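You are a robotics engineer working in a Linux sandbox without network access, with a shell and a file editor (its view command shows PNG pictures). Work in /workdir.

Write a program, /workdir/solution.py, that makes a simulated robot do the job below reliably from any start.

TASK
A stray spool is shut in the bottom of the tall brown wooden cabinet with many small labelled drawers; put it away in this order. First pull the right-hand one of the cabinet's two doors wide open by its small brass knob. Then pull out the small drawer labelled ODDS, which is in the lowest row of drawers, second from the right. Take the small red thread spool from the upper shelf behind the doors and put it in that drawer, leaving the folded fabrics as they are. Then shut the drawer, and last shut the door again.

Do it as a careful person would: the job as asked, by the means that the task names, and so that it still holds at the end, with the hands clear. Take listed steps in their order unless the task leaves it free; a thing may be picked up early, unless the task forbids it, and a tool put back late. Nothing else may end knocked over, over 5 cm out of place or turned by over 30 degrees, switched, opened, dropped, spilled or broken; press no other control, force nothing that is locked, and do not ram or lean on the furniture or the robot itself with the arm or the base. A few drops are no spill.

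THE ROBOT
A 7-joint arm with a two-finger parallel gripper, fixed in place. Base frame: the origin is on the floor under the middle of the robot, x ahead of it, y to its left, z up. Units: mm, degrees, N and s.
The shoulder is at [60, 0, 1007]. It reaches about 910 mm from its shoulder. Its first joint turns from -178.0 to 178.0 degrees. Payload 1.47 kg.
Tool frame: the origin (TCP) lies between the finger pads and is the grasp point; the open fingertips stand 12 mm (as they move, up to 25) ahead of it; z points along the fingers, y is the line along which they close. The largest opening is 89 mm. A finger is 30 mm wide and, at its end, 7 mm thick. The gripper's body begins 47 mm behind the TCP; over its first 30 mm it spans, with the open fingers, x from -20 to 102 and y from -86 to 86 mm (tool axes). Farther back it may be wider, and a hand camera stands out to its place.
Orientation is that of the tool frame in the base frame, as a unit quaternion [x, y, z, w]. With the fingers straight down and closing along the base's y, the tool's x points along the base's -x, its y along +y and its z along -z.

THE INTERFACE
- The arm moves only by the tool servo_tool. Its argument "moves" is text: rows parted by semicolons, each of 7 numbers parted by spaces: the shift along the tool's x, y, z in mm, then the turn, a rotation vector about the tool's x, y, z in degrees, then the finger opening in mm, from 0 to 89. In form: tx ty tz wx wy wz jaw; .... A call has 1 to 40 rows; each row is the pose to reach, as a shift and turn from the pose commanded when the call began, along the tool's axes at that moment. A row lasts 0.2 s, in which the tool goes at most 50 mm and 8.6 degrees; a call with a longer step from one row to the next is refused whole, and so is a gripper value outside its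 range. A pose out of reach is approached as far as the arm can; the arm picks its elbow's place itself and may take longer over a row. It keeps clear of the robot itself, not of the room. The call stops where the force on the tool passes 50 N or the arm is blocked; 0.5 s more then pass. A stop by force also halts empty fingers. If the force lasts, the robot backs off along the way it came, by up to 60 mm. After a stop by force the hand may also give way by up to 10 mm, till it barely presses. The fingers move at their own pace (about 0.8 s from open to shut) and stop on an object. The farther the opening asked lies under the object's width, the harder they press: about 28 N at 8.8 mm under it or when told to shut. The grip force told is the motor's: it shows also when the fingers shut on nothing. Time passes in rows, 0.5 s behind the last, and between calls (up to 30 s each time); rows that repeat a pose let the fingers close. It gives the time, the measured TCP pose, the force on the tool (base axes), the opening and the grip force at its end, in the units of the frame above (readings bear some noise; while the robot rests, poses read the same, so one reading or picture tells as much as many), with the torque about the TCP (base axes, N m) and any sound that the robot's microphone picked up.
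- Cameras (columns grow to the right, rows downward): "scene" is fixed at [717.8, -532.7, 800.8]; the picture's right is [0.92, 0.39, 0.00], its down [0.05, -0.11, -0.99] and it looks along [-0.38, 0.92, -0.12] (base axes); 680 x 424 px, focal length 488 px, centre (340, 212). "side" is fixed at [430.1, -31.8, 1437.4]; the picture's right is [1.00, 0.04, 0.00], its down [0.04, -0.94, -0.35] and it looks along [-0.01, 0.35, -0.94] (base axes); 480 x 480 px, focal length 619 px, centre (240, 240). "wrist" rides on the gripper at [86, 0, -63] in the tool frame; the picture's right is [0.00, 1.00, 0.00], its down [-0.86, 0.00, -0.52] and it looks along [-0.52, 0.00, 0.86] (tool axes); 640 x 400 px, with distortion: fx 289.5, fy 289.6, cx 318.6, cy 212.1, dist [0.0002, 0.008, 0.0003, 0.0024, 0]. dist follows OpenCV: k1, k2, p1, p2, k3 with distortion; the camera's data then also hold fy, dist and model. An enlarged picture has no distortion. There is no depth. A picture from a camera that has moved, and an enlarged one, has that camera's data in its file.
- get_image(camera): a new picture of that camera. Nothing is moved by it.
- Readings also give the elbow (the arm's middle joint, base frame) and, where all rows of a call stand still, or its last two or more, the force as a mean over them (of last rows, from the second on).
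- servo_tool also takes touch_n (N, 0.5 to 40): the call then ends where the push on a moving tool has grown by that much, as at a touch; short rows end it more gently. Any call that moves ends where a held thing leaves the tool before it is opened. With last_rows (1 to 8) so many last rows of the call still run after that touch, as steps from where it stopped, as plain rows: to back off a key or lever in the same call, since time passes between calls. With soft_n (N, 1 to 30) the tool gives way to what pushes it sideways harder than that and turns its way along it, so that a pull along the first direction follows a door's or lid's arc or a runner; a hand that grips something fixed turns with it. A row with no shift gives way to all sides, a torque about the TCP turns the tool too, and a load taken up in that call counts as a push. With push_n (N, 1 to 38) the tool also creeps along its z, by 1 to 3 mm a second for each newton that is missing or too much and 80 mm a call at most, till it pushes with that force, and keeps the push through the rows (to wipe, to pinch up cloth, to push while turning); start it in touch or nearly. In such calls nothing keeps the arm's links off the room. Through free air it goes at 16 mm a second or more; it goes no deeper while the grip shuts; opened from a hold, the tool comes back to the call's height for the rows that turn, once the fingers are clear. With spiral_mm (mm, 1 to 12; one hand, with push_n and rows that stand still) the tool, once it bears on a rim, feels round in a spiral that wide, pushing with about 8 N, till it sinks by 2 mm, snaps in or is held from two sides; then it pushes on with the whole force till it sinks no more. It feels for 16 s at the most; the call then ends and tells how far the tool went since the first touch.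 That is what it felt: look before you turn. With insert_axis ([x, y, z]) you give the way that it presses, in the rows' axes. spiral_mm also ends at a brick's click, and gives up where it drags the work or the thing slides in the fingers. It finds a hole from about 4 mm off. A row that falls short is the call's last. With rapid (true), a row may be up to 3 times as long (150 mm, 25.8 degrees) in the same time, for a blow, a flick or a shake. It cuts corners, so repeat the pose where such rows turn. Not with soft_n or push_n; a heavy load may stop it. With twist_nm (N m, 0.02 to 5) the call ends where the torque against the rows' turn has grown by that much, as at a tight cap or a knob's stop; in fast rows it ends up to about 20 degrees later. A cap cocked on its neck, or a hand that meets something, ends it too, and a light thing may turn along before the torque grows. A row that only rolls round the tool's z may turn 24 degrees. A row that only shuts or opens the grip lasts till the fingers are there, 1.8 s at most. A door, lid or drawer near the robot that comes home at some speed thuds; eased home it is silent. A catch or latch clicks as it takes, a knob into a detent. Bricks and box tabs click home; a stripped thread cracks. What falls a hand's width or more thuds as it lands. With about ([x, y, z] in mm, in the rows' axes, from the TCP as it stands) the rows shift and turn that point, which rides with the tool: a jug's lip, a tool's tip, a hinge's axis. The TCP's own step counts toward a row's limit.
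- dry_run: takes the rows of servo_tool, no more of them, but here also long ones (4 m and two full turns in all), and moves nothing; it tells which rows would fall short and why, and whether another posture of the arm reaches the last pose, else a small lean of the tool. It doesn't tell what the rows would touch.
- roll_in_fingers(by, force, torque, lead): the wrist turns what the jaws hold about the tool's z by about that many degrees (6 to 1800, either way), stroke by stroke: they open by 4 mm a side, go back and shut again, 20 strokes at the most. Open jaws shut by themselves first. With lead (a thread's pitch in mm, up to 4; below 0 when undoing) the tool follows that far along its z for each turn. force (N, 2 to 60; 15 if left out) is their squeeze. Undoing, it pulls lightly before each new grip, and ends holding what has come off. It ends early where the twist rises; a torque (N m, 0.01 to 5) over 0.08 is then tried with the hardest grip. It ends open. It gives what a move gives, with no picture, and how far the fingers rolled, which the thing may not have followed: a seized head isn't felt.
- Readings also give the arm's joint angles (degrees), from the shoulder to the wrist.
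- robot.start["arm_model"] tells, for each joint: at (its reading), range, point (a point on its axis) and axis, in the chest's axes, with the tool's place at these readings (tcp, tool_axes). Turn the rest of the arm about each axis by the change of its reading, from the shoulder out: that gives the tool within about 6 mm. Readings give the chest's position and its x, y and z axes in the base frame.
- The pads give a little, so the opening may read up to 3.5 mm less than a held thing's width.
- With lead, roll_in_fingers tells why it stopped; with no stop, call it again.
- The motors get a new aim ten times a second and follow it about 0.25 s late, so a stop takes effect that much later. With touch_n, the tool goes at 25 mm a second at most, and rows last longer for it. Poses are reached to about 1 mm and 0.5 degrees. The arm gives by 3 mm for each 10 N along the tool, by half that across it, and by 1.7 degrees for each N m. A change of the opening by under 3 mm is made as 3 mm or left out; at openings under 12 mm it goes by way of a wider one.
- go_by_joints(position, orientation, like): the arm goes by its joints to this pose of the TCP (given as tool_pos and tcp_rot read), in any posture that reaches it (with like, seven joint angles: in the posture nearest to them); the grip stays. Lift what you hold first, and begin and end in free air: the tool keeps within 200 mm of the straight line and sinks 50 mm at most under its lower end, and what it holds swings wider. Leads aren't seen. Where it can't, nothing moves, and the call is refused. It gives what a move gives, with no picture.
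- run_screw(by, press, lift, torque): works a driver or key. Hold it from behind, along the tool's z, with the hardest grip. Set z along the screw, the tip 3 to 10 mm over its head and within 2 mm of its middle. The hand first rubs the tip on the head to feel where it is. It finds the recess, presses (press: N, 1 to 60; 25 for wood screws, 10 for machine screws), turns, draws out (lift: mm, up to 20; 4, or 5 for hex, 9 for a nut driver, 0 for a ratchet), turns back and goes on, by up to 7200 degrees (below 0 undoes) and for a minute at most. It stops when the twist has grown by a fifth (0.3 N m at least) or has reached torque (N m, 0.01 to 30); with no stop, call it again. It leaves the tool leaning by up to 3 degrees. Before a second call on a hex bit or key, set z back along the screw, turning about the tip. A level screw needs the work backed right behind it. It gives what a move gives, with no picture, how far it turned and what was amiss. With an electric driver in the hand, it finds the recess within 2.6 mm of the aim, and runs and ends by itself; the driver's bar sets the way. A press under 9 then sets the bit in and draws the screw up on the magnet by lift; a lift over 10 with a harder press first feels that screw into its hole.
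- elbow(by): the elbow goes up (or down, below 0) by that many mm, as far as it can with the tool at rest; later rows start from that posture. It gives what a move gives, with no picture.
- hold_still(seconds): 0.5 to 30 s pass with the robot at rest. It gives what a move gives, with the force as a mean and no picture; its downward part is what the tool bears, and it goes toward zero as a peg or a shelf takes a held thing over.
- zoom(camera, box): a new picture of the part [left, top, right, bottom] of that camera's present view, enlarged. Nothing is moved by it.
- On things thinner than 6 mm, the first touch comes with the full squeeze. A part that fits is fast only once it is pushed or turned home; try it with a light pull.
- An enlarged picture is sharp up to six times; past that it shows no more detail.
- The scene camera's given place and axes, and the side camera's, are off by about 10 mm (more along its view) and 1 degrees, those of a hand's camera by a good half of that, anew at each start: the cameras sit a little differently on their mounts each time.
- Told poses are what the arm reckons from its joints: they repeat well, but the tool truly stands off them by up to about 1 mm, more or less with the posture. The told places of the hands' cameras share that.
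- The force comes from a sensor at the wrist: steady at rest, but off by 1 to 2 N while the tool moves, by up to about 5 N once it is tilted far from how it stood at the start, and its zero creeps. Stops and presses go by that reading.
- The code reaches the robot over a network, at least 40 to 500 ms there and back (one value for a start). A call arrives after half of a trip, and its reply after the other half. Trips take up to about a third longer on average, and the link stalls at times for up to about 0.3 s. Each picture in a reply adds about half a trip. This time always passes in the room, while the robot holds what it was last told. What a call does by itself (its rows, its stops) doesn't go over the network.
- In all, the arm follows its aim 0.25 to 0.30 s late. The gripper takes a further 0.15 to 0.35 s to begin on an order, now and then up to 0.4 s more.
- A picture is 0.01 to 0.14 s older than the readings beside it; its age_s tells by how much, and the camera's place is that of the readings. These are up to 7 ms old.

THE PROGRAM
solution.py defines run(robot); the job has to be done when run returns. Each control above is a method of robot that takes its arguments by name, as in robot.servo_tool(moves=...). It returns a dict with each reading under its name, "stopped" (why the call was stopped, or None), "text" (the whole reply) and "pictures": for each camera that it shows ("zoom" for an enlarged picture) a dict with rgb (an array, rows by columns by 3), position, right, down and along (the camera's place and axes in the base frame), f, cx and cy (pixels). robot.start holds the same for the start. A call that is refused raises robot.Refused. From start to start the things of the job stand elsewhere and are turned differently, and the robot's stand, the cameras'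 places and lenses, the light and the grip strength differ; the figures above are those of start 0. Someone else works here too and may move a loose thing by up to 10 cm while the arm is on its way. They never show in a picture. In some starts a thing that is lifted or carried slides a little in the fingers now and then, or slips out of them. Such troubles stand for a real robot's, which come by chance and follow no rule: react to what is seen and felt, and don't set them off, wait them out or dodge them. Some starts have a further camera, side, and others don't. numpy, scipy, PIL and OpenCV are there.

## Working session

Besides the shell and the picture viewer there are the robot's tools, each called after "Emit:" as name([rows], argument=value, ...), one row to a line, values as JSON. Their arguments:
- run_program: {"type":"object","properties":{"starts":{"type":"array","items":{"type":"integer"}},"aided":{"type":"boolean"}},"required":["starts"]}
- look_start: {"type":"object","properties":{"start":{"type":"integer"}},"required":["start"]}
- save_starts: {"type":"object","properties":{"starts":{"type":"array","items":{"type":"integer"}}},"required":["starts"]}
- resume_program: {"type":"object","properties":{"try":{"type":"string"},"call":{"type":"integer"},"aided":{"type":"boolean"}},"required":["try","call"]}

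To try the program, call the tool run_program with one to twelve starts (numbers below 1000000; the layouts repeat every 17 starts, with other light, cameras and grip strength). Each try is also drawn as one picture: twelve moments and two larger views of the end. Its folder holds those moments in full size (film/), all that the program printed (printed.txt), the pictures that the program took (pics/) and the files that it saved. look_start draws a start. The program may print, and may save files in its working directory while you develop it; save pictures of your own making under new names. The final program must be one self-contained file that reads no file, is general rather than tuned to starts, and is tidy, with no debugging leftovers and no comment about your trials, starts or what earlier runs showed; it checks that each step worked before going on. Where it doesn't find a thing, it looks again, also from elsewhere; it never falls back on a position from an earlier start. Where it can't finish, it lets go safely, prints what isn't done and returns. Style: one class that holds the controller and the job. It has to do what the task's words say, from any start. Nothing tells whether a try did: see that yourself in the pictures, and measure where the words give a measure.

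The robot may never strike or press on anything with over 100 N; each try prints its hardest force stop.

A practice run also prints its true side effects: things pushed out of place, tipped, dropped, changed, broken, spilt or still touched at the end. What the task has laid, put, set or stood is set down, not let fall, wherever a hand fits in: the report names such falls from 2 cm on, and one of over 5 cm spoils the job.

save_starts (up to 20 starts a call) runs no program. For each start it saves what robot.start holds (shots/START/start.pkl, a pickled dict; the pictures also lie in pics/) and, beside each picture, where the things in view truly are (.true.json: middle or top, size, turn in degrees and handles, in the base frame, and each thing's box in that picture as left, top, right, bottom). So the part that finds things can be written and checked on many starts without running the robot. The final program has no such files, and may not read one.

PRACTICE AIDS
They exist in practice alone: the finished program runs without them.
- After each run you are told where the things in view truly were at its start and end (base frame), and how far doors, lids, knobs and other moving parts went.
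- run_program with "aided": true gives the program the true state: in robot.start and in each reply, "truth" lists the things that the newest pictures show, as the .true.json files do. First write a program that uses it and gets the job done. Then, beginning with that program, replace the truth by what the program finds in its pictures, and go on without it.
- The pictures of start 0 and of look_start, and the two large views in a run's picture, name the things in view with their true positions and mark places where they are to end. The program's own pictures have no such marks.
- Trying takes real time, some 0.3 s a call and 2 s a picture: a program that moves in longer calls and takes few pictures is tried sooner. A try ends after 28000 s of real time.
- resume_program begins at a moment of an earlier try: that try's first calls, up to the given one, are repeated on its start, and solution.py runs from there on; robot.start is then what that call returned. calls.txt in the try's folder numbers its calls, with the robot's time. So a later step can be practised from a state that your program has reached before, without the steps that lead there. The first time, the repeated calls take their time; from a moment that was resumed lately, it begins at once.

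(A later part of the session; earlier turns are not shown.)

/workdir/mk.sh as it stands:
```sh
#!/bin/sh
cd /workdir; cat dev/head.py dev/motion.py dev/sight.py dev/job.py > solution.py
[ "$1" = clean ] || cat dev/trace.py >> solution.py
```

```bash
cd /workdir; cat dev/motion.py
```

```text
class SpoolJob:
    """The arm's controller and the job that it does."""

    def __init__(self, robot):
        self.robot = robot
        self.reading = robot.start
        self.aim = self.tool()
        self.jaw = float(robot.start["gripper_width"])
        self.random = np.random.default_rng(0)
        self.read_arm_model(robot.start)
        self.cabinet = np.eye(4)
        self.mount = np.zeros(6)
        self.state = {"door": 0.0, "drawer": 0.0}
        self.route_gap = 70.0
        self.holding = None

    # ------------------------------------------------------------ kinematics

    def read_arm_model(self, start):
        model = start["arm_model"]
        chest = pose_of(start["chest position"], np.array(start["chest axes"]).T)
        self.limits = np.array(model["range"], float)
        self.zero = np.array(model["at"], float)
        self.pivots = carry(chest, model["point"])
        self.axes = np.array(model["axis"]) @ chest[:3, :3].T
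        self.axes /= np.linalg.norm(self.axes, axis=1, keepdims=True)
        self.twists = np.zeros((7, 4, 4))
        for twist, pivot, axis in zip(self.twists, self.pivots, self.axes):
            twist[:3, :3] = np.cross(np.eye(3), axis)
            twist[:3, 3] = np.cross(pivot, axis)
        self.flange = chest @ pose_of(model["tcp"], Rotation.from_matrix(np.array(model["tool_axes"]).T).as_matrix())
        upright = self.links(np.zeros((1, 7)))[0]
        self.arm_balls = np.array([carry(np.linalg.inv(upright[link - 1]), self.pivots[0] + (x, y, z))
                                   for link, x, y, z, _ in ARM])

    def links(self, postures):
        """For each posture, how each of the seven links has moved from the model's posture."""
        angles = np.radians(postures - self.zero)[:, :, None, None]
        moves = np.eye(4) + np.sin(angles) * self.twists + (1 - np.cos(angles)) * (self.twists @ self.twists)
        for i in range(1, 7):
            moves[:, i] = moves[:, i - 1] @ moves[:, i]
        return moves

    def tool_at(self, postures):
        return self.links(np.atleast_2d(postures))[:, 6] @ self.flange

    def track(self, postures, goals, rounds):
        """Bring postures to tool poses by least joint motion, as the servo does; also gives the misses."""
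        for _ in range(rounds + 1):
            links = self.links(postures)
            tool = links[:, 6] @ self.flange
            turn = Rotation.from_matrix(goals[:, :3, :3] @ tool[:, :3, :3].transpose(0, 2, 1)).as_rotvec()
            error = np.hstack([(goals[:, :3, 3] - tool[:, :3, 3]) / 300, turn])
            axes = np.einsum("njab,jb->nja", links[..., :3, :3], self.axes)
            pivots = np.einsum("njab,jb->nja", links[..., :3, :3], self.pivots) + links[..., :3, 3]
            rates = np.concatenate([np.cross(axes, tool[:, None, :3, 3] - pivots) / 300, axes], axis=2)
            gram = rates.transpose(0, 2, 1) @ rates + 4e-4 * np.eye(6)
            step = np.degrees(rates @ np.linalg.solve(gram, error[..., None]))[..., 0]
            postures = postures + step / np.maximum(1, np.abs(step).max(axis=1, keepdims=True) / 20)
        return postures, 300 * np.linalg.norm(error, axis=1)

    def clearance(self, postures, jaw, state=None, fingers=True):
        """The least gap between the arm and the cabinet, the stand or itself, for each posture."""
        state = state or self.state
        door, drawer = np.radians(state["door"]), state["drawer"]
        half, tip = jaw / 2, fingertip(jaw)
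        hand = HAND + [(0, side * (half + out), tip - back, 11) for side in (-1, 1) for out, back in ((39, 72), (23, 59))]
        if fingers:
            hand += [(0, side * (half + 8), tip - 46, 13) for side in (-1, 1)]
            hand += [(x, side * (half + 5), tip - back, 8) for x in (-8, 8) for side in (-1, 1) for back in (7, 25)]
            hand += [(0, 0, 17, 27)] * (self.holding is not None)
        hand = np.array(hand, float)
        link = np.array([ball[0] for ball in ARM] + [7] * len(hand))
        radii = np.r_[[ball[4] for ball in ARM], hand[:, 3]]
        rest = np.vstack([self.arm_balls, carry(self.flange, hand[:, :3])])
        links = self.links(postures)
        centres = np.concatenate([rest[link == i + 1] @ links[:, i, :3, :3].transpose(0, 2, 1) + links[:, None, i, :3, 3]
                                  for i in range(7)], axis=1)
        local = carry(np.linalg.inv(self.cabinet), centres)
        u, d, z = local[..., 0], local[..., 1], local[..., 2]
        on_door = np.stack([HINGE[0] + (u - HINGE[0]) * np.cos(door) + d * np.sin(door),
                            d * np.cos(door) - (u - HINGE[0]) * np.sin(door), z], axis=-1)
        gaps = np.minimum(box_gap(local, CARCASS), box_gap(on_door, DOOR))
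        gaps = np.minimum(gaps, box_gap(np.stack([u, d + drawer, z], axis=-1), DRAWER))
        outer = link > 2
        gaps[:, outer] = np.minimum(gaps[:, outer], box_gap(centres[:, outer], STAND))
        near, far = np.nonzero((link[None] - link[:, None] >= 3) & (link[None] >= 5) & (radii[None] > 20))
        between = np.linalg.norm(centres[:, near] - centres[:, far], axis=2) - radii[near] - radii[far]
        return np.minimum((gaps - radii).min(axis=1), between.min(axis=1))

    def joint_room(self, postures):
        """Degrees left to the nearest joint limit."""
        return np.minimum(postures - self.limits[:, 0], self.limits[:, 1] - postures).min(axis=-1)

    # -------------------------------------------------------------- planning

    def place(self, point, heading, pitch, roll):
        """A tool pose at a point of the cabinet frame.

        Heading 0 points into the cabinet, pitch tips the fingers down, and
        roll 0 has the camera above them.
        """
        level = np.array([[0.0, 1.0, 0.0], [0.0, 0.0, 1.0], [1.0, 0.0, 0.0]])
        tilt = Rotation.from_euler("x", -pitch, degrees=True).as_matrix()
        return self.cabinet @ pose_of(point, turn_z(heading) @ tilt @ level @ turn_z(roll))

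    def rate_paths(self, postures, paths, jaw, states=None):
        """Follow tool paths from given postures in thought; gives each one's least gap and its merit."""
        gap, room, bend, miss = (np.full(len(postures), 1e3) for _ in range(4))
        for k in range(paths.shape[1]):
            postures, off = self.track(postures, paths[:, k], 3)
            gap = np.minimum(gap, self.clearance(postures, jaw, states and states[k], fingers=False))
            room = np.minimum(room, self.joint_room(postures))
            bend = np.minimum(bend, postures[:, 3] - ELBOW_STRAIGHT)
            miss = np.minimum(miss, -off)
        merit = np.minimum(gap, 30) + np.minimum(room, 20) + 0.5 * np.minimum(bend, 30)
        merit -= 3 * np.maximum(12 - gap, 0) + 3 * np.maximum(8 - room, 0)
        return gap, np.where((gap > 2) & (room > 0.5) & (bend > 2) & (miss > -1.5), merit, -np.inf)

    def rank_ways(self, paths, jaw, states=None, costs=None):
        """Pairs (index of a tool path, posture to begin it in), the best first."""
        paths = np.array(paths)
        here = self.posture()
        index = np.arange(max(600, 10 * len(paths))) % len(paths)
        bearing = np.degrees(np.arctan2(*(paths[index, 0, :2, 3] - self.pivots[0, :2]).T[::-1]))
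        seeds = self.random.uniform((-50, 10, -70, 50, -170, -60, -170), (50, 90, 70, 150, 170, 90, 170), (len(index), 7))
        seeds[:, 0] += bearing
        seeds[:len(paths)] = here
        postures, miss = self.track(seeds, paths[index, 0], 30)
        middle = self.limits.mean(axis=1)
        postures = (postures - middle + 180) % 360 + middle - 180
        keep = (miss < 1) & (self.joint_room(postures) > 0.5) & (postures[:, 1] > -45) & (np.abs(postures[:, 2]) < 110)
        index, postures = index[keep], postures[keep]
        if not len(index):
            return []
        merit = self.rate_paths(postures, paths[index], jaw, states)[1]
        merit -= 0.02 * np.abs(postures - here).sum(axis=1) + (0 if costs is None else np.array(costs)[index])
        merit -= 2 * np.maximum(15 - self.clearance(postures, jaw), 0)
        return [(index[i], postures[i]) for i in np.argsort(-merit) if np.isfinite(merit[i])]

    def route(self, goal, jaw):
        """Postures that lead clear of everything to the goal by straight joint moves, or None."""
        start = self.posture()
        ends = self.clearance(np.array([start, goal]), jaw)

        def along(vias, count):
            knots = np.concatenate([np.tile(start, (len(vias), 1, 1)), vias, np.tile(goal, (len(vias), 1, 1))], axis=1)
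            share = np.linspace(0, 1, count)[:, None]
            postures = (knots[:, :-1, None] * (1 - share) + knots[:, 1:, None] * share).reshape(len(vias), -1, 7)
            gaps = self.clearance(postures.reshape(-1, 7), jaw).reshape(len(vias), -1)
            wanted = np.minimum(ends[0] + 0.4 * np.abs(postures - start).max(axis=2),
                                ends[1] + 0.4 * np.abs(postures - goal).max(axis=2))
            lack = np.maximum(np.minimum(wanted, self.route_gap) - gaps, 0)
            return knots, lack, (gaps - np.minimum(wanted - 3, 18)).min(axis=1)

        knots, lack, _ = along(np.zeros((1, 0, 7)), 60)
        if lack.max() < 3:
            return knots[0, 1:]
        for count in (1, 2, 3, 2, 3):
            mean = np.linspace(start, goal, count + 2)[1:-1]
            spread = np.tile([25.0, 20, 25, 20, 25, 25, 25], (count, 1))
            best = mean
            for _ in range(10):
                vias = mean + spread * self.random.normal(size=(100, count, 7))
                vias[0] = best
                vias = np.clip(vias, self.limits[:, 0] + 8, self.limits[:, 1] - 8)
                knots, lack, _ = along(vias, 24 // (count + 1) + 3)
                length = np.linalg.norm(np.diff(knots, axis=1) * (1, 1, 1, 1, 0.5, 0.5, 0.3), axis=2).sum(axis=1)
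                elite = vias[np.argsort(lack.max(axis=1) + 2 * lack.mean(axis=1) + 0.08 * length)[:12]]
                best, mean, spread = elite[0], elite.mean(axis=0), 0.35 * spread + 0.7 * elite.std(axis=0)
            knots, _, spare = along(best[None], 50)
            if spare[0] > 0:
                return knots[0, 1:]
        return None

    # ---------------------------------------------------------------- moving

    def tool(self):
        return pose_of(self.reading["tool_pos"], Rotation.from_quat(self.reading["tcp_rot"]).as_matrix())

    def posture(self):
        return np.array(self.reading["joint angles"], float)

    def force(self):
        return np.array(self.reading["ft_force"], float)

    def hop(self, goal):
        """One straight joint move, halved until the tool's way is nearly straight as well."""
        start = self.posture()
        way = self.tool_at(np.linspace(start, goal, 9))
        bow = np.linalg.norm(way[:, :3, 3] - np.linspace(way[0, :3, 3], way[-1, :3, 3], 9), axis=1).max()
        if bow > 100 or way[:, 2, 3].min() < min(way[0, 2, 3], way[-1, 2, 3]) - 30:
            return self.hop((start + goal) / 2) and self.hop(goal)
        try:
            self.reading = self.robot.go_by_joints(
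                position=way[-1, :3, 3].tolist(), like=goal.tolist(),
                orientation=Rotation.from_matrix(way[-1, :3, :3]).as_quat().tolist())
        except self.robot.Refused:
            return False
        self.aim = self.tool()
        return not self.reading["stopped"]

    def begin(self, paths, jaw, states=None, costs=None):
        """Go to the start of the tool path that the arm can follow best; gives that path's index, or None."""
        ways = self.rank_ways(paths, jaw, states, costs)
        for index, posture in ways[:2] + ways[4:40:8]:
            if self.holding is None and self.jaw > jaw:
                self.set_jaw(jaw)
            knots = self.route(posture, jaw)
            if knots is not None and all(self.hop(knot) for knot in knots):
                if self.holding is None:
                    self.set_jaw(jaw)
                return index
            if self.holding is not None and not self.grips(SPOOL_WIDTHS):
                break
        return None

    def glide(self, poses, step=30.0, jaw=None, **options):
        """Servo through the poses on straight lines and come to rest; False if the arm was stopped."""
        self.jaw = self.jaw if jaw is None else jaw
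        stops, last = [], self.aim
        for pose in poses:
            turn = Rotation.from_matrix(last[:3, :3].T @ pose[:3, :3]).as_rotvec()
            shift = pose[:3, 3] - last[:3, 3]
            count = max(1, int(np.ceil(max(np.linalg.norm(shift) / step, np.degrees(np.linalg.norm(turn)) / 5))))
            stops += [pose_of(last[:3, 3] + share * shift, last[:3, :3] @ Rotation.from_rotvec(share * turn).as_matrix())
                      for share in np.arange(1, count + 1) / count]
            last = pose
        stops.append(last)
        for first in range(0, len(stops), 40):
            part = stops[first:first + 40]
            rows = [(*move[:3, 3], *Rotation.from_matrix(move[:3, :3]).as_rotvec(degrees=True), self.jaw)
                    for move in np.linalg.inv(self.aim) @ np.array(part)]
            self.reading = self.robot.servo_tool(
                moves="; ".join(" ".join(f"{value:.3f}" for value in row) for row in rows), **options)
            if self.reading["stopped"]:
                self.aim = self.tool()
                return False
            self.aim = part[-1]
        return True

    def set_jaw(self, opening):
        if abs(opening - self.jaw) > 1:
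            self.glide([self.aim], jaw=opening)

    def grips(self, widths):
        return widths[0] < self.reading["gripper_width"] < widths[1]

    def close_on(self, widths):
        """Shut the fingers; tells whether they hold something of such a width."""
        self.glide([self.aim] * 2, jaw=0.0)
        return self.grips(widths)
```

```bash
cd /workdir; cat dev/sight.py
```

```text
    # ---------------------------------------------------------------- seeing

    def picture(self, camera="wrist"):
        return self.view_of(self.robot.get_image(camera=camera)["pictures"][camera], camera == "wrist")

    def view_of(self, picture, on_hand):
        """A picture freed of distortion, with its lens matrix and the camera's told pose."""
        lens = np.array([[picture["f"], 0, picture["cx"]], [0, picture.get("fy", picture["f"]), picture["cy"]], [0, 0, 1]])
        rgb = np.asarray(picture["rgb"], np.float32)
        if picture.get("dist") is not None:
            maps = cv2.initUndistortRectifyMap(lens, np.array(picture["dist"], float), None, lens, rgb.shape[1::-1], cv2.CV_32FC1)
            rgb = cv2.remap(rgb, *maps, cv2.INTER_LINEAR, borderMode=cv2.BORDER_REPLICATE)
        axes = Rotation.from_matrix(np.array([picture["right"], picture["down"], picture["along"]]).T).as_matrix()
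        return {"rgb": rgb, "lens": lens, "told": pose_of(picture["position"], axes), "on_hand": on_hand}

    def eye(self, view, cabinet=None, mount=None):
        """The camera's pose in the cabinet frame, with the hand camera's mounting error taken out."""
        cabinet = self.cabinet if cabinet is None else cabinet
        mount = (self.mount if mount is None else mount) * view["on_hand"]
        error = pose_of(mount[:3], Rotation.from_rotvec(mount[3:], degrees=True).as_matrix())
        return np.linalg.inv(cabinet) @ view["told"] @ error

    def pixels(self, view, points, eye=None):
        """Where points of the cabinet frame show; those behind the camera fall far outside."""
        local = carry(np.linalg.inv(self.eye(view) if eye is None else eye), points) @ view["lens"].T
        return np.where(local[..., 2:] > 10, local[..., :2] / np.maximum(local[..., 2:], 10), -1e4)

    def sample(self, view, image, points):
        """The image's values at points of the cabinet frame, NaN outside the picture."""
        spots = self.pixels(view, points).reshape(-1, 2)
        values = map_coordinates(image, spots.T[::-1], order=1, cval=np.nan)
        return values.reshape(np.shape(points)[:-1])

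    def label_spots(self, view):
        """Pixels at the middles of pale patches that have brown wood all round them."""
        rgb = cv2.GaussianBlur(view["rgb"], (0, 0), 0.7) + 4
        wood = ((rgb[..., 0] > 1.45 * rgb[..., 2]) & (rgb[..., 0] > 1.15 * rgb[..., 1])).astype(np.float32)
        blue = np.log(rgb[..., 2] + 6)
        ground = cv2.GaussianBlur(blue * wood, (0, 0), 12) / (cv2.GaussianBlur(wood, (0, 0), 12) + 1e-4)
        pale = cv2.morphologyEx((blue > ground + 0.6).astype(np.uint8), cv2.MORPH_CLOSE, np.ones((3, 3), np.uint8))
        spots = []
        for outline in cv2.findContours(pale, cv2.RETR_EXTERNAL, cv2.CHAIN_APPROX_SIMPLE)[0]:
            hull = cv2.convexHull(outline)
            moments = cv2.moments(hull)
            if not 35 < moments["m00"] < 9000:
                continue
            patch = cv2.fillConvexPoly(np.zeros_like(pale), hull, 1)
            rim = cv2.dilate(patch, np.ones((9, 9), np.uint8)) > cv2.dilate(patch, np.ones((5, 5), np.uint8))
            red, _, blue_mean = rgb[patch > 0].mean(axis=0)
            if wood[rim].mean() > 0.6 and pale[patch > 0].mean() > 0.55 and blue_mean > 0.55 * red:
                spots.append((moments["m10"] / moments["m00"], moments["m01"] / moments["m00"]))
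        return np.array(spots).reshape(-1, 2)

    def match_grid(self, view):
        """Fit the grid of labels to one picture; gives a score and the cabinet's pose."""
        spots = self.label_spots(view)
        if len(spots) < 5:
            return 0.0, None
        height, width = view["rgb"].shape[:2]
        marks = np.ones((height, width), np.uint8)
        marks[tuple(np.round(spots).astype(int).T[::-1])] = 0
        distance = cv2.distanceTransform(marks, cv2.DIST_L2, 3)
        camera, focal = view["told"], view["lens"][0, 0]

        def shown(guesses):
            x, y, z, yaw = (guesses[:, i, None] for i in range(4))
            points = np.stack([x + LABELS[:, 0] * np.cos(np.radians(yaw)), y + LABELS[:, 0] * np.sin(np.radians(yaw)),
                               z + LABELS[:, 2]], axis=-1)
            return self.pixels(view, points, camera), np.linalg.norm(points - camera[:3, 3], axis=-1) / focal

        def score(guesses, slack):
            places, scale = shown(guesses)
            inside = ((places > 8) & (places < (width - 8, height - 8))).all(axis=-1)
            column, row = np.clip(np.round(places), 0, (width - 1, height - 1)).astype(int).transpose(2, 0, 1)
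            hits = np.exp(-(distance[row, column] * scale / slack) ** 2)
            return ((1.4 * hits - 0.4) * inside).sum(axis=1)

        guesses = []
        for spot in spots[np.argsort(np.linalg.norm(spots - np.median(spots, axis=0), axis=1))[:6]]:
            ray = camera[:3, :3] @ np.linalg.solve(view["lens"], (*spot, 1))
            ray /= np.linalg.norm(ray)
            facing = np.degrees(np.arctan2(ray[1], ray[0])) - 90
            reach, yaw, u = (grid.ravel() for grid in np.meshgrid(
                np.geomspace(200, 2000, 70), facing + np.arange(-78, 79, 3), COLUMNS))
            point = camera[:3, 3] + reach[:, None] * ray
            lift = point[:, 2] - ROWS[np.abs(point[:, 2, None] - ROWS).argmin(axis=1)]
            guesses.append(np.c_[point[:, 0] - u * np.cos(np.radians(yaw)), point[:, 1] - u * np.sin(np.radians(yaw)),
                                 lift, yaw][np.abs(lift) < 55])
        guesses = np.vstack(guesses)
        if not len(guesses):
            return 0.0, None
        fits = []
        for guess in guesses[np.argsort(-score(guesses, 16))[:12]]:
            for slack in (22, 12):
                places, scale = shown(guess[None])
                apart = np.linalg.norm(places[0][:, None] - spots, axis=2)
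                used = apart.min(axis=1) * scale[0] < slack
                seen = spots[apart.argmin(axis=1)][used]
                if len(seen) >= 4:
                    guess = least_squares(lambda g: np.r_[(shown(g[None])[0][0][used] - seen).ravel(), g[2] / 20],
                                          guess, loss="soft_l1", max_nfev=20).x
            fits.append(guess)
        scores = score(np.array(fits), 8) - (np.array(fits)[:, 2] / 30) ** 2
        x, y, _, yaw = fits[scores.argmax()]
        return scores.max(), pose_of((x, y, 0), turn_z(yaw))

    def label_middles(self, view):
        """Pairs (label's middle in the cabinet frame, its pixel) for the labels that show whole."""
        blue = np.log(view["rgb"][..., 2] + 10)
        across, up = np.arange(-70, 70.1, 0.5), np.arange(-38, 38.1, 0.5)
        grid = np.stack(np.broadcast_arrays(across[None], 0.0, up[:, None]), axis=-1)
        pairs = []
        for label in LABELS:
            patch = self.sample(view, blue, label + grid)
            if np.isfinite(patch).mean() < 0.5:
                continue
            wood, paper = np.nanpercentile(patch, (40, 95))
            pale = cv2.morphologyEx((patch > (wood + paper) / 2).astype(np.uint8), cv2.MORPH_CLOSE, np.ones((7, 7), np.uint8))
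            for outline in cv2.findContours(pale, cv2.RETR_EXTERNAL, cv2.CHAIN_APPROX_SIMPLE)[0] if paper > wood + 0.5 else ():
                left, low, wide, high = cv2.boundingRect(outline)
                if (np.abs(np.array([wide, high]) / 4 - LABEL_HALF) > (4, 4)).any() or min(left, low) < 8:
                    continue
                around = patch[low - 8:low + high + 8, left - 8:left + wide + 8]
                if around.shape != (high + 16, wide + 16) or np.isnan(around).any():
                    continue
                edges_u = across[left - 8] + 0.5 * band_edges(np.percentile(around[10:-10], 70, axis=0))
                edges_z = up[low - 8] + 0.5 * band_edges(np.percentile(around[:, 10:-10], 70, axis=1))
                if (np.abs(np.r_[np.diff(edges_u), np.diff(edges_z)] / 2 - LABEL_HALF) < (3, 2.5)).all():
                    pairs.append((label, self.pixels(view, label + (edges_u.mean(), 0, edges_z.mean()))))
        return pairs

    def fit_cabinet(self, views):
        """Refine the cabinet's pose and the hand camera's mounting together; gives the labels used and their scatter."""
        found = [(view, np.array([p[0] for p in pairs]), np.array([p[1] for p in pairs]))
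                 for view in views for pairs in [self.label_middles(view)] if pairs]
        if not found:
            return 0, np.inf

        def moved(values):
            return self.cabinet @ pose_of((values[0], values[1], 0), turn_z(values[2]))

        def misses(values):
            seen = [(self.pixels(view, labels, self.eye(view, moved(values), values[3:])) - spots).ravel() / 0.5
                    for view, labels, spots in found]
            return np.concatenate(seen + [values[:3] / (60, 60, 8), values[3:] / (3, 3, 4, 0.5, 0.5, 0.5)])

        fit = least_squares(misses, np.r_[0, 0, 0, self.mount], loss="soft_l1")
        self.cabinet, self.mount = moved(fit.x), fit.x[3:]
        return sum(len(labels) for _, labels, _ in found), 0.5 * np.sqrt(np.mean(fit.fun[:-9] ** 2))

    def brass_score(self, view, centres):
        """How much more like brass a knob-sized disc at each centre is than its surroundings."""
        red, green, blue = cv2.GaussianBlur(view["rgb"], (0, 0), 1).transpose(2, 0, 1)
        brass = (green - blue - 0.7 * (red - green)) / (red + green + blue + 40)
        sight = unit(centres - self.eye(view)[:3, 3])
        side = unit(np.cross(sight, (0, 0, 1)))
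        angles = np.radians(np.arange(0, 360, 20))[:, None]
        circle = np.cos(angles) * side[:, None] + np.sin(angles) * np.cross(sight, side)[:, None]
        disc, ring = (sum(self.sample(view, brass, centres[:, None] + radius * circle).mean(axis=1) for radius in radii)
                      / len(radii) for radii in ((4, 6.5, 8.5), (13.5, 16)))
        return np.nan_to_num(disc - ring)

    def knob(self, part, state):
        """The middle of the door's or the drawer's knob, and the heading that faces it."""
        if part == "door":
            return HINGE + turn_z(state) @ (DOOR_KNOB - HINGE), state
        return DRAWER_KNOB - (0, state, 0), 0.0

    def knob_state(self, view, part):
        """How far open the door or the drawer is, told by its knob; None if the knob doesn't show."""
        states = np.linspace(0, TRAVEL[part], 401)
        scores = self.brass_score(view, np.array([self.knob(part, state)[0] for state in states]))
        if scores.max() < 0.03:
            return None
        return states[np.argmax(scores - 0.004 * np.minimum(np.abs(states - self.state[part]) / TOLERANCE[part], 2))]

    def spool_score(self, views, centres, axes):
        """How well red thread between two pale flanges fits the views at each of these places, up to 1."""
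        total = np.zeros(len(centres))
        centres, axes = centres[:, None], axes[:, None]
        for view in views:
            if "red" not in view:
                view["red"], view["pale"] = spool_colours(view["rgb"])
            toward = unit(self.eye(view)[:3, 3] - centres)
            facing = (toward * axes).sum(axis=2, keepdims=True)
            front = unit(toward - facing * axes)
            side = np.cross(axes, front)
            near_end = np.where(facing < 0, -axes, axes)

            def mean_on(colour, radius, angles, heights):
                angle, height = np.array(list(product(np.radians(angles), heights))).T[:, :, None]
                points = centres + radius * (np.cos(angle) * front + np.sin(angle) * side) + height * near_end
                return np.nan_to_num(self.sample(view, view[colour], points)).mean(axis=1)

            thread = mean_on("red", 14.3, (-58, -25, 0, 25, 58), (-16, -8, 0, 8, 14))
            rims = mean_on("pale", SPOOL_RADIUS, (-55, -25, 0, 25, 55), (-20, 20))
            face = mean_on("pale", 13.0, range(0, 360, 40), (SPOOL_HALF,))
            beside = mean_on("red", 17.5, (-90, 90), (-12, -4, 4, 12))
            total += np.sqrt(thread * (rims + face) / 2) - 0.2 * beside
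        return total / len(views)

    def find_spool(self, views, low, high, floors):
        """The spool's middle and axis, standing or lying on one of the floors within a range of u and d; or None."""
        places = np.array(list(product(np.arange(low[0], high[0] + 1, 4.0), np.arange(low[1], high[1] + 1, 4.0))))
        poses = [(floor + SPOOL_HALF, None) for floor in floors]
        poses += [(floor + SPOOL_RADIUS, yaw) for floor in floors for yaw in range(0, 180, 15)]
        reddish = cv2.dilate(spool_colours(views[-1]["rgb"])[0], np.ones((25, 25), np.uint8))

        def scores(guesses, height, lying):
            yaw = np.radians(guesses[:, 2])
            axes = np.c_[np.cos(yaw), np.sin(yaw), 0 * yaw] if lying else np.tile((0.0, 0.0, 1.0), (len(yaw), 1))
            centres = np.c_[guesses[:, :2], np.full(len(yaw), height)]
            return self.spool_score(views, centres, axes), centres, axes

        rough = []
        for height, yaw in poses:
            likely = places[self.sample(views[-1], reddish, np.c_[places, np.full(len(places), height)]) > 0.5]
            if len(likely):
                guesses = np.c_[likely, np.full(len(likely), yaw or 0)]
                fit = scores(guesses, height, yaw is not None)[0]
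                rough.append((fit.max() + 0.1 * (yaw is None), guesses[fit.argmax()], height, yaw is not None))
        best, spool = SPOOL_LIKENESS, None
        for _, guess, height, lying in sorted(rough, key=lambda entry: -entry[0])[:4]:
            for step in (2.0, 1.0, 0.4):
                steps = step * np.arange(-3, 4)
                guesses = guess + np.array(list(product(steps, steps, 2 * steps if lying else [0])))
                fit, centres, axes = scores(guesses, height, lying)
                guess = guesses[fit.argmax()]
            if fit.max() > best:
                best, spool = fit.max(), (centres[fit.argmax()], axes[fit.argmax()])
        return spool
```

```bash
cd /workdir; cat dev/job.py; cat dev/trace.py; cat dev/util.py
```

```text
    # --------------------------------------------------------------- the job

    def look_from(self, point, heading, pitch):
        """A hand camera view from about this tool pose, or None if the arm can't get there."""
        options = list(product((0, -10, 10), (0, 30, -30), (0, -15, 15)))
        paths = [[self.place(np.add(point, (0, nearer, 0)), heading + turn, pitch + tip, 180)] for tip, nearer, turn in options]
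        costs = [0.6 * abs(tip) + 0.25 * abs(nearer) + 0.5 * abs(turn) for tip, nearer, turn in options]
        return None if self.begin(paths, 50.0, costs=costs) is None else self.picture()

    def rough_views(self):
        """Views to look for the cabinet in: each camera's, then the hand camera's from all round the robot."""
        for fresh in (False, True):
            for camera in sorted(self.robot.start["pictures"]):
                yield self.picture(camera) if fresh else self.view_of(self.robot.start["pictures"][camera], camera == "wrist")
        tucked = np.r_[self.posture()[0], -35, 0, 135, 0, 35, np.clip(self.posture()[6], -170, 170)]
        for bearing in sorted(range(-160, 161, 40), key=lambda bearing: abs(bearing - tucked[0])):
            if self.hop(tucked) and self.hop(np.r_[tucked[:6], 170]):
                tucked = np.r_[bearing, tucked[1:6], 170]
                if self.hop(tucked):
                    yield self.picture()

    def find_cabinet(self):
        for view in self.rough_views():
            score, cabinet = self.match_grid(view)
            if score > 5:
                self.cabinet = cabinet
                if self.survey():
                    self.route_gap = 35.0
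                    return
        raise Unfinished("the cabinet was not found")

    def survey(self):
        """Measure the cabinet's place with the hand camera; the door knobs tell which column of drawers is which."""
        front = self.look_from((20, -200, 850), 0, 58)
        if front is None or self.fit_cabinet([front])[0] < 2:
            return False
        pairs = np.array([DOOR_KNOB * (side, 1, 1) + (u, 0, 0) for u in COLUMNS for side in (-1, 1)])
        near = np.array(list(product((-4, 0, 4), (0,), (-6, -3, 0, 3, 6))))
        scores = self.brass_score(front, (pairs[:, None] + near).reshape(-1, 3)).reshape(5, 2, -1).min(axis=1).max(axis=1)
        if scores.max() < 0.02:
            return False
        self.cabinet = shifted(self.cabinet, x=COLUMNS[scores.argmax()])
        views = [front]
        for pose in (((-70, -160, 900), -40, 50), ((150, -160, 900), 40, 50),
                     ((-30, -150, 980), -30, 45), ((110, -150, 980), 30, 45)):
            view = self.look_from(*pose)
            if view is not None:
                self.fit_cabinet(views + [view])
                views += [view] * (len(self.label_middles(view)) >= 3)
                count, scatter = self.fit_cabinet(views)
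                sights = np.array([self.eye(view)[:3, 2] for view in views])
                if count >= 12 and scatter < 1.2 and (sights @ sights.T).min() < np.cos(np.radians(50)):
                    return True
        return False

    def knob_grip(self, part, state, pitch):
        centre, heading = self.knob(part, state)
        return shifted(self.place(centre - (0, 2 * (part == "drawer"), 0), heading, pitch, 180), z=9 - fingertip(22))

    def search_knob(self, part):
        """Look down on the knob's whole way from above and learn how far open the part is."""
        for guess in sorted(np.linspace(0, TRAVEL[part], 4), key=lambda guess: abs(guess - self.state[part])):
            centre, heading = self.knob(part, guess)
            view = self.look_from((*(centre + turn_z(heading) @ (0, -60, 0))[:2], 790 if part == "door" else 860), heading, 72)
            seen = view and self.knob_state(view, part)
            if seen is not None:
                self.state[part] = seen
                return
        raise Unfinished(f"the knob of the {part} was not found")

    def work_knob(self, part, goal):
        """Take the door or the drawer by its knob and bring it to the goal."""
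        for _ in range(4):
            states = np.r_[self.state[part], np.linspace(self.state[part], goal, 13), goal]
            backs = np.r_[-55, np.zeros(13), -55]
            pitches = (45, 50, 55, 60, 65) if part == "door" else (35, 45, 55, 60)
            paths = [[shifted(self.knob_grip(part, state, pitch), z=back) for state, back in zip(states, backs)]
                     for pitch in pitches]
            choice = self.begin(paths, 50.0, [{**self.state, part: state} for state in states])
            if choice is None:
                continue
            seen = self.knob_state(self.picture(), part)
            if seen is None or abs(seen - self.state[part]) > 2 * TOLERANCE[part]:
                self.search_knob(part)
                continue
            moved = self.glide([shifted(paths[choice][1], z=-20)], 15) and self.glide([paths[choice][1]], 4, touch_n=6)
            moved = moved and self.lead_knob(part, goal, pitches[choice])
            self.set_jaw(50.0)
            self.glide([shifted(self.aim, z=-55)], 20)
            seen = self.knob_state(self.picture(), part)
            if not moved or seen is None or abs(seen - goal) > 2 * TOLERANCE[part]:
                self.search_knob(part)
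            if abs(self.state[part] - goal) < TOLERANCE[part] and (moved or goal > 0):
                return
        raise Unfinished(f"the {part} could not be moved as wanted")

    def lead_knob(self, part, goal, pitch):
        """Grip the knob and lead it to the goal, giving way to forces across its way; a shut part is pressed home."""
        tare = self.force()
        if not self.close_on(KNOB_WIDTHS):
            return False
        per_mm = 1.0 if part == "drawer" else np.degrees(1 / np.linalg.norm((DOOR_KNOB - HINGE)[:2]))
        last = goal if goal > 0 else min(5 * per_mm, self.state[part])
        stages = np.linspace(self.state[part], last, 2 + int(abs(last - self.state[part]) / per_mm / 75))
        give = np.zeros(3)

        def grip_at(state):
            return shifted(self.knob_grip(part, state, pitch), *give)

        for first, second in zip(stages, stages[1:]):
            load = self.force() - tare
            for across in (self.aim[:3, 1], np.array([0.0, 0.0, 1.0])):
                if abs(load @ across) > 4:
                    give += 0.15 * (load @ across) * (across @ self.aim[:3, :3])
            states = np.linspace(first, second, 7)
            done = self.glide([grip_at(state) for state in states[1:]])
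            self.state[part] = min(states, key=lambda state: np.linalg.norm((grip_at(state) - self.tool())[:3, 3]))
            if not done or not self.grips(KNOB_WIDTHS):
                return False
        if goal > 0:
            return True
        touched = not self.glide([grip_at(-5 * per_mm)], 1.2, touch_n=6)
        self.state[part] = 0.0
        return touched and np.linalg.norm((grip_at(0) - self.tool())[:3, 3]) < 4

    def spot_spool(self, view):
        return self.find_spool([view], (16, 16), (284, 200), (SHELF_TOP, FABRIC_TOP))

    def search_shelf(self):
        """Look into the cupboard, from several places if need be; gives the view and the spool."""
        for pose in (((135, -125, 565), 0, 45), ((100, -110, 540), -20, 40), ((170, -110, 540), 20, 40),
                     ((135, -90, 500), 0, 35)):
            view = self.look_from(*pose)
            spool = view and self.spot_spool(view)
            if spool is not None:
                return view, spool
        return None, None

    def spool_grip(self, spool, heading, pitch, depth):
        """The tool pose with the fingertips so deep past the spool's axis, a little above its middle."""
        centre, axis = spool
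        return shifted(self.place(centre + (0, 0, 8 if axis[2] else 6), heading, pitch, 180), z=depth - fingertip(30))

    def take_spool(self, view, spool):
        """Grip the spool and draw it out over the shelf's edge; False if it must be looked for again."""
        centre, axis = spool
        if axis[2]:
            grips = list(product(range(-45, 46, 15), (25, 30, 35, 40, 45, 50), (11, 7)))
            jaw = 56.0
        else:
            square = (np.degrees(np.arctan2(axis[1], axis[0])) + 45) % 90 - 45
            grips = list(product(square + np.array([0, -10, 10]), (30, 40, 50, 55), (10,)))
            jaw = 68.0
        paths = [[shifted(self.spool_grip(spool, *grip), z=-back) for back in (70, 35, 0)] for grip in grips]
        costs = [0.8 * max(45 - pitch, 0) + 0.1 * abs(heading) + 3 * (11 - depth) for heading, pitch, depth in grips]
        choice = self.begin(paths, jaw, costs=costs)
        if choice is None:
            return False
        close = self.picture()
        seen = self.spot_spool(close)
        if seen is None or bool(seen[1][2]) != bool(axis[2]) or (np.abs(seen[0] - centre) > (5, 12, 1)).any():
            return False
        floor = centre[2] - (SPOOL_HALF if axis[2] else SPOOL_RADIUS)
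        spool = self.find_spool([view, close], centre[:2] - 8, centre[:2] + 8, (floor,)) or spool
        grip, standoff = self.spool_grip(spool, *grips[choice]), self.aim
        self.glide([shifted(grip, z=-55), shifted(grip, z=-30)], 15)
        self.glide([grip], 4, touch_n=5)
        if np.linalg.norm((self.tool() - grip)[:3, 3]) < 6 and self.close_on(SPOOL_WIDTHS):
            self.holding = {"grip": self.aim, "pitch": grips[choice][1], "upright": bool(axis[2]),
                            "height": self.aim[2, 3] - floor, "depth": grips[choice][2]}
            lifted = pose_of((0, 0, 8), np.eye(3)) @ shifted(self.aim, z=-6)
            if self.glide([lifted], 5) and self.glide([standoff], 15) and self.grips(SPOOL_WIDTHS):
                return True
            if self.grips(SPOOL_WIDTHS):
                return True
            self.holding = None
        self.set_jaw(jaw)
        self.glide([standoff], 15)
        return False

    def set_spool_down(self):
        """Lower the spool into the drawer till it touches the bottom, and let go; False if it was lost before."""
        held = self.holding
        spots = list(product((0, -30, 30, -60, 60), (62, 67, 75), (-55, -70, -85)))
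        height = 30 if held["upright"] else 21
        downs = [shifted(self.place((DRAWER_KNOB[0], d, DRAWER_FLOOR + height + 2), heading, pitch, 180),
                         z=held["depth"] - fingertip(30)) for heading, pitch, d in spots]
        paths = [[pose_of((0, 0, up), np.eye(3)) @ down for up in (100, 60, 30, 0)] for down in downs]
        costs = [2.5 * max(pitch - held["pitch"] - 20, 0) * held["upright"] + 0.1 * abs(heading) for heading, pitch, _ in spots]
        width = self.reading["gripper_width"]
        for _ in range(3):
            choice = self.begin(paths, width + 10, costs=costs)
            if choice is not None and self.glide([paths[choice][2]], 15):
                self.glide([pose_of((0, 0, -12), np.eye(3)) @ paths[choice][3]], 1.5, touch_n=4)
            if not self.grips(SPOOL_WIDTHS):
                break
            if choice is not None:
                if self.tool()[2, 3] < paths[choice][3][2, 3] + 22:
                    break
                self.glide([paths[choice][0]], 15)
        else:
            raise Unfinished("the spool could not be lowered into the drawer")
        placed = self.grips(SPOOL_WIDTHS)
        self.holding = None
        self.glide([self.aim] * 4, jaw=width + 11)
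        if choice is not None:
            self.glide([paths[choice][0]], 12)
        return placed

    def spool_in_drawer(self):
        for pose in (((120, -100, 850), 0, 80), ((120, -150, 860), 0, 65), ((90, -110, 880), -30, 75)):
            view = self.look_from(*pose)
            if view and self.find_spool([view], (84, 22 - self.state["drawer"]), (156, 25), (DRAWER_FLOOR,)):
                return True
        return False

    def move_spool(self):
        for _ in range(8):
            view, spool = self.search_shelf()
            if spool is None:
                if self.spool_in_drawer():
                    return
                raise Unfinished("the spool is neither on the shelf nor in the drawer")
            if self.take_spool(view, spool):
                self.set_spool_down()
                if self.spool_in_drawer():
                    return
        raise Unfinished("the spool could not be brought to the drawer")

    def stand_clear(self):
        view = self.look_from((20, -200, 850), 0, 58)
        for part in ("drawer", "door"):
            seen = view and self.knob_state(view, part)
            if seen is None or seen > TOLERANCE[part]:
                self.search_knob(part)
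                if self.state[part] > TOLERANCE[part]:
                    self.work_knob(part, 0.0)

    def let_go(self):
        """Leave off safely: a held spool goes back where it was taken from, and the hand draws back."""
        if self.holding is not None and self.grips(SPOOL_WIDTHS):
            grip = self.holding["grip"]
            if self.begin([[shifted(grip, z=-back) for back in (70, 35, 0)]], 50.0) is None:
                print("The spool stays in the fingers, as there is no safe place within reach.")
                return
            self.glide([shifted(grip, z=-20)], 15)
            self.glide([grip], 2, touch_n=4)
        elif self.jaw > 0:
            return
        self.holding = None
        self.set_jaw(56.0)
        self.glide([shifted(self.aim, z=-60)], 15)

    def run(self):
        steps = [("find the cabinet", self.find_cabinet),
                 ("open the right-hand door", lambda: self.work_knob("door", DOOR_WIDE)),
                 ("pull out the drawer ODDS", lambda: self.work_knob("drawer", DRAWER_OUT)),
                 ("put the spool in the drawer", self.move_spool),
                 ("shut the drawer", lambda: self.work_knob("drawer", 0.0)),
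                 ("shut the door", lambda: self.work_knob("door", 0.0)),
                 ("stand clear and check that both are shut", self.stand_clear)]
        for number, (_, step) in enumerate(steps):
            try:
                step()
            except (Unfinished, self.robot.Refused) as reason:
                print(f"Stopped, as {reason}. Not done: {'; '.join(name for name, _ in steps[number:])}.")
                with suppress(self.robot.Refused):
                    self.let_go()
                return
        print("The spool is in the drawer ODDS; the drawer and the door are shut.")


def run(robot):
    SpoolJob(robot).run()


def _trace():
    np.set_printoptions(precision=1, suppress=True, linewidth=220)
    def log(*a): print(*a, file=open('log.txt', 'a'))
    def wrap(name, fmt):
        f = getattr(SpoolJob, name)
        def g(s, *a, **k):
            r = f(s, *a, **k); t = fmt(s, r, a, k)
            if t: log('%6.1f' % s.reading['time_s'], name, t)
            return r
        setattr(SpoolJob, name, g)
    def st(s):
        l = s.reading; inv = np.linalg.inv(s.cabinet); z = inv[:3, :3] @ s.tool()[:3, 2]
        snd = [x for x in l['text'].split('\n') if 'sound' in x or 'short' in x or 'heard' in x]
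        return 'pos %s h%.0f p%.0f F %s w %.1f q %s gap %.0f %s %s' % (carry(inv, l['tool_pos']), np.degrees(np.arctan2(-z[0], z[1])), -np.degrees(np.arcsin(z[2])), s.force() @ s.cabinet[:3, :3], l['gripper_width'], s.posture().round().astype(int).tolist(), s.clearance(s.posture()[None], l['gripper_width'], fingers=False)[0], l['stopped'] or '', snd or '')
    wrap('glide', lambda s, r, a, k: st(s))
    wrap('hop', lambda s, r, a, k: None if r else 'FAILED ' + st(s))
    wrap('route', lambda s, r, a, k: 'NONE' if r is None else None)
    wrap('begin', lambda s, r, a, k: '%s %s' % (r, st(s)))
    wrap('match_grid', lambda s, r, a, k: '%.1f' % r[0])
    wrap('fit_cabinet', lambda s, r, a, k: '%d %.2f mount %s cab %s' % (*r, s.mount, np.r_[s.cabinet[:2, 3], np.degrees(np.arctan2(s.cabinet[1, 0], s.cabinet[0, 0]))].round(2).tolist()))
    wrap('knob_state', lambda s, r, a, k: '%s %s score %.3f (believed %.1f)' % (a[1], r, s.brass_score(a[0], s.knob(a[1], r or 0)[0][None])[0], s.state[a[1]]))
    wrap('find_spool', lambda s, r, a, k: 'None' if r is None else '%s %s score %.2f' % (*r, s.spool_score(a[0], r[0][None], r[1][None])[0]))
    for n in ('work_knob', 'take_spool', 'set_spool_down', 'search_knob', 'survey', 'lead_knob'): wrap(n, lambda s, r, a, k: '-> %s' % (r,))
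_trace()
import sys,time,glob,json,cv2,numpy as np; sys.path.insert(0,'/workdir/dev'); sys.path.insert(0,'/workdir')
import solution as M
from solution import *
from fake import Fake
np.set_printoptions(precision=1,suppress=True,linewidth=200)
def load(f):
    c=json.load(open(f[:-4]+'.json')); c['rgb']=cv2.imread(f)[:,:,::-1].copy(); return c
def truth_frame(n):
    L={0:(666,50,45),1:(666,50,45),2:(616,50,-45),3:(616,100,45),4:(666,50,45),5:(666,100,45),6:(666,-250,0),7:(616,50,45),8:(666,-50,45),9:(666,-350,0),10:(666,0,45),11:(666,100,45),12:(666,-50,45),13:(616,50,0),14:(666,50,45),15:(666,-50,45),16:(666,50,45)}
    d,u,yaw=L[n%17]; R=turn_z(yaw-90); return pose_of(R@(u,d,0),R)
def job(n):
    s=SpoolJob(Fake(n%17,M)); s.cabinet=truth_frame(n); return s
def err(T,n):
    E=np.linalg.inv(truth_frame(n))@T; return np.array([*carry(E,(80,0,0))[:2]-(80,0),np.degrees(np.arctan2(E[1,0],E[0,0]))])
```

```bash
cd /workdir; ./mk.sh; ls runs
```

```text
002_start10
003_start0
004_start0
005_start9
006_start2
006_start3
006_start9
007_start9
```

Emit:
run_program(starts=[0,2])

```text
start 0: the program ran to its end; ended at 151 s after 83 calls; force stops 0; side effects: none; picture: runs/009_start0/film.png
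truly, at the start (base frame, mm): button cabinet right door middle [618.0, 335.0, 381.0], turned to 0.0 degrees (shut 0.0, open 100.0); odds drawer middle [646.0, 406.0, 728.0], slid to 0.0 (shut 0.0, open 144.0); black large button drawer middle [562.0, 491.0, 898.0], slid to 0.0 (shut 0.0, open 144.0); chalk drawer middle [562.0, 491.0, 813.0], slid to 0.0 (shut 0.0, open 144.0); thimbles drawer middle [646.0, 406.0, 898.0], slid to 0.0 (shut 0.0, open 144.0); tapes drawer middle [646.0, 406.0, 813.0], slid to 0.0 (shut 0.0, open 144.0); brown large button drawer middle [562.0, 491.0, 983.0], slid to 0.0 (shut 0.0, open 144.0); spares drawer middle [562.0, 491.0, 728.0], slid to 0.0 (shut 0.0, open 144.0); grey large button drawer middle [477.0, 576.0, 898.0], slid to 0.0 (shut 0.0, open 144.0); blanks drawer middle [477.0, 576.0, 813.0], slid to 0.0 (shut 0.0, open 144.0); beige large button drawer middle [646.0, 406.0, 983.0], slid to 0.0 (shut 0.0, open 144.0); purple large button drawer middle [477.0, 576.0, 983.0], slid to 0.0 (shut 0.0, open 144.0); spools drawer middle [477.0, 576.0, 728.0], slid to 0.0 (shut 0.0, open 144.0); yellow large button drawer middle [562.0, 491.0, 1068.0], slid to 0.0 (shut 0.0, open 144.0); snaps drawer middle [731.0, 321.0, 898.0], slid to 0.0 (shut 0.0, open 144.0); tabs drawer middle [731.0, 321.0, 813.0], slid to 0.0 (shut 0.0, open 144.0)
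truly, at the end (base frame, mm): button cabinet right door middle [618.0, 113.0, 381.0], turned to 96.2 degrees (shut 0.0, open 100.0); odds drawer middle [549.0, 308.0, 728.0], slid to 138.5 (shut 0.0, open 144.0); small plastic thread spool middle [533.0, 285.0, 724.0], turned -45.0 degrees; inside of the odds drawer top [566.0, 326.0, 709.0], turned -45.0 degrees; thimbles drawer middle [646.0, 406.0, 898.0], slid to 0.0 (shut 0.0, open 144.0); tapes drawer middle [646.0, 406.0, 813.0], slid to 0.0 (shut 0.0, open 144.0); black large button drawer middle [562.0, 491.0, 898.0], slid to 0.0 (shut 0.0, open 144.0); beige large button drawer middle [646.0, 406.0, 983.0], slid to 0.0 (shut 0.0, open 144.0); chalk drawer middle [562.0, 491.0, 813.0], slid to 0.0 (shut 0.0, open 144.0); brown large button drawer middle [562.0, 491.0, 983.0], slid to 0.0 (shut 0.0, open 144.0); snaps drawer middle [731.0, 321.0, 898.0], slid to 0.0 (shut 0.0, open 144.0); tabs drawer middle [731.0, 321.0, 813.0], slid to 0.0 (shut 0.0, open 144.0); spares drawer middle [562.0, 491.0, 728.0], slid to 0.0 (shut 0.0, open 144.0); cream large button drawer middle [731.0, 321.0, 983.0], slid to 0.0 (shut 0.0, open 144.0); green large button drawer middle [646.0, 406.0, 1068.0], slid to 0.0 (shut 0.0, open 144.0); yellow large button drawer middle [562.0, 491.0, 1068.0], slid to 0.0 (shut 0.0, open 144.0)
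truly, parts that move: button cabinet right door turns from 0 (shut) to 100 (open) degrees: 0 at the start, 0 to 96.2 on the way, 96.2 at the end; odds drawer slides from 0 (shut) to 144 (open) mm: 0 at the start, 0 to 138.5 on the way, 138.5 at the end; black large button drawer slides from 0 (shut) to 144 (open) mm: 0 at the start, 0 to 0 on the way, 0 at the end; chalk drawer slides from 0 (shut) to 144 (open) mm: 0 at the start, 0 to 0 on the way, 0 at the end; thimbles drawer slides from 0 (shut) to 144 (open) mm: 0 at the start, 0 to 0 on the way, 0 at the end; tapes drawer slides from 0 (shut) to 144 (open) mm: 0 at the start, 0 to 0 on the way, 0 at the end; brown large button drawer slides from 0 (shut) to 144 (open) mm: 0 at the start, 0 to 0 on the way, 0 at the end; spares drawer slides from 0 (shut) to 144 (open) mm: 0 at the start, 0 to 0 on the way, 0 at the end
Stopped, as the spool is neither on the shelf nor in the drawer. Not done: put the spool in the drawer; shut the drawer; shut the door; stand clear and check that both are shut.

start 2: the program ran to its end; ended at 165 s after 82 calls; force stops 0; side effects: none; picture: runs/009_start2/film.png
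truly, at the start (base frame, mm): button cabinet right door middle [300.0, -583.0, 381.0], turned to 0.0 degrees (shut 0.0, open 100.0); odds drawer middle [371.0, -611.0, 728.0], slid to 0.0 (shut 0.0, open 144.0); snaps drawer middle [286.0, -696.0, 898.0], slid to 0.0 (shut 0.0, open 144.0); tabs drawer middle [286.0, -696.0, 813.0], slid to 0.0 (shut 0.0, open 144.0); cream large button drawer middle [286.0, -696.0, 983.0], slid to 0.0 (shut 0.0, open 144.0); thimbles drawer middle [371.0, -611.0, 898.0], slid to 0.0 (shut 0.0, open 144.0); tapes drawer middle [371.0, -611.0, 813.0], slid to 0.0 (shut 0.0, open 144.0); mends drawer middle [286.0, -696.0, 728.0], slid to 0.0 (shut 0.0, open 144.0); beige large button drawer middle [371.0, -611.0, 983.0], slid to 0.0 (shut 0.0, open 144.0); teal large button drawer middle [286.0, -696.0, 1068.0], slid to 0.0 (shut 0.0, open 144.0); green large button drawer middle [371.0, -611.0, 1068.0], slid to 0.0 (shut 0.0, open 144.0)
truly, at the end (base frame, mm): button cabinet right door middle [79.0, -582.0, 381.0], turned to 95.7 degrees (shut 0.0, open 100.0); odds drawer middle [273.0, -513.0, 728.0], slid to 138.1 (shut 0.0, open 144.0); small plastic thread spool middle [257.0, -494.0, 731.0], turned 172.0 degrees; inside of the odds drawer top [291.0, -531.0, 709.0], turned -135.0 degrees; thimbles drawer middle [371.0, -611.0, 898.0], slid to 0.0 (shut 0.0, open 144.0); tapes drawer middle [371.0, -611.0, 813.0], slid to 0.0 (shut 0.0, open 144.0); black large button drawer middle [456.0, -526.0, 898.0], slid to 0.0 (shut 0.0, open 144.0); beige large button drawer middle [371.0, -611.0, 983.0], slid to 0.0 (shut 0.0, open 144.0); chalk drawer middle [456.0, -526.0, 813.0], slid to 0.0 (shut 0.0, open 144.0); brown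 large button drawer middle [456.0, -526.0, 983.0], slid to 0.0 (shut 0.0, open 144.0); snaps drawer middle [286.0, -696.0, 898.0], slid to 0.0 (shut 0.0, open 144.0); tabs drawer middle [286.0, -696.0, 813.0], slid to 0.0 (shut 0.0, open 144.0); spares drawer middle [456.0, -526.0, 728.0], slid to 0.0 (shut 0.0, open 144.0); cream large button drawer middle [286.0, -696.0, 983.0], slid to 0.0 (shut 0.0, open 144.0); green large button drawer middle [371.0, -611.0, 1068.0], slid to 0.0 (shut 0.0, open 144.0); yellow large button drawer middle [456.0, -526.0, 1068.0], slid to 0.0 (shut 0.0, open 144.0)
truly, parts that move: button cabinet right door turns from 0 (shut) to 100 (open) degrees: 0 at the start, 0 to 95.8 on the way, 95.7 at the end; odds drawer slides from 0 (shut) to 144 (open) mm: 0 at the start, 0 to 138.4 on the way, 138.1 at the end; snaps drawer slides from 0 (shut) to 144 (open) mm: 0 at the start, 0 to 0 on the way, 0 at the end; tabs drawer slides from 0 (shut) to 144 (open) mm: 0 at the start, 0 to 0 on the way, 0 at the end; cream large button drawer slides from 0 (shut) to 144 (open) mm: 0 at the start, 0 to 0 on the way, 0 at the end; thimbles drawer slides from 0 (shut) to 144 (open) mm: 0 at the start, 0 to 0 on the way, 0 at the end; tapes drawer slides from 0 (shut) to 144 (open) mm: 0 at the start, 0 to 0 on the way, 0 at the end; mends drawer slides from 0 (shut) to 144 (open) mm: 0 at the start, 0 to 0 on the way, 0 at the end
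solution.py:905: RuntimeWarning: invalid value encountered in arcsin
  return 'pos %s h%.0f p%.0f F %s w %.1f q %s gap %.0f %s %s' % (carry(inv, l['tool_pos']), np.degrees(np.arctan2(-z[0], z[1])), -np.degrees(np.arcsin(z[2])), s.force() @ s.cabinet[:3, :3], l['gripper_width'], s.posture().round().astype(int).tolist(), s.clearance(s.posture()[None], l['gripper_width'], fingers=False)[0], l['stopped'] or '', snd or '')
Stopped, as the spool is neither on the shelf nor in the drawer. Not done: put the spool in the drawer; shut the drawer; shut the door; stand clear and check that both are shut.
```

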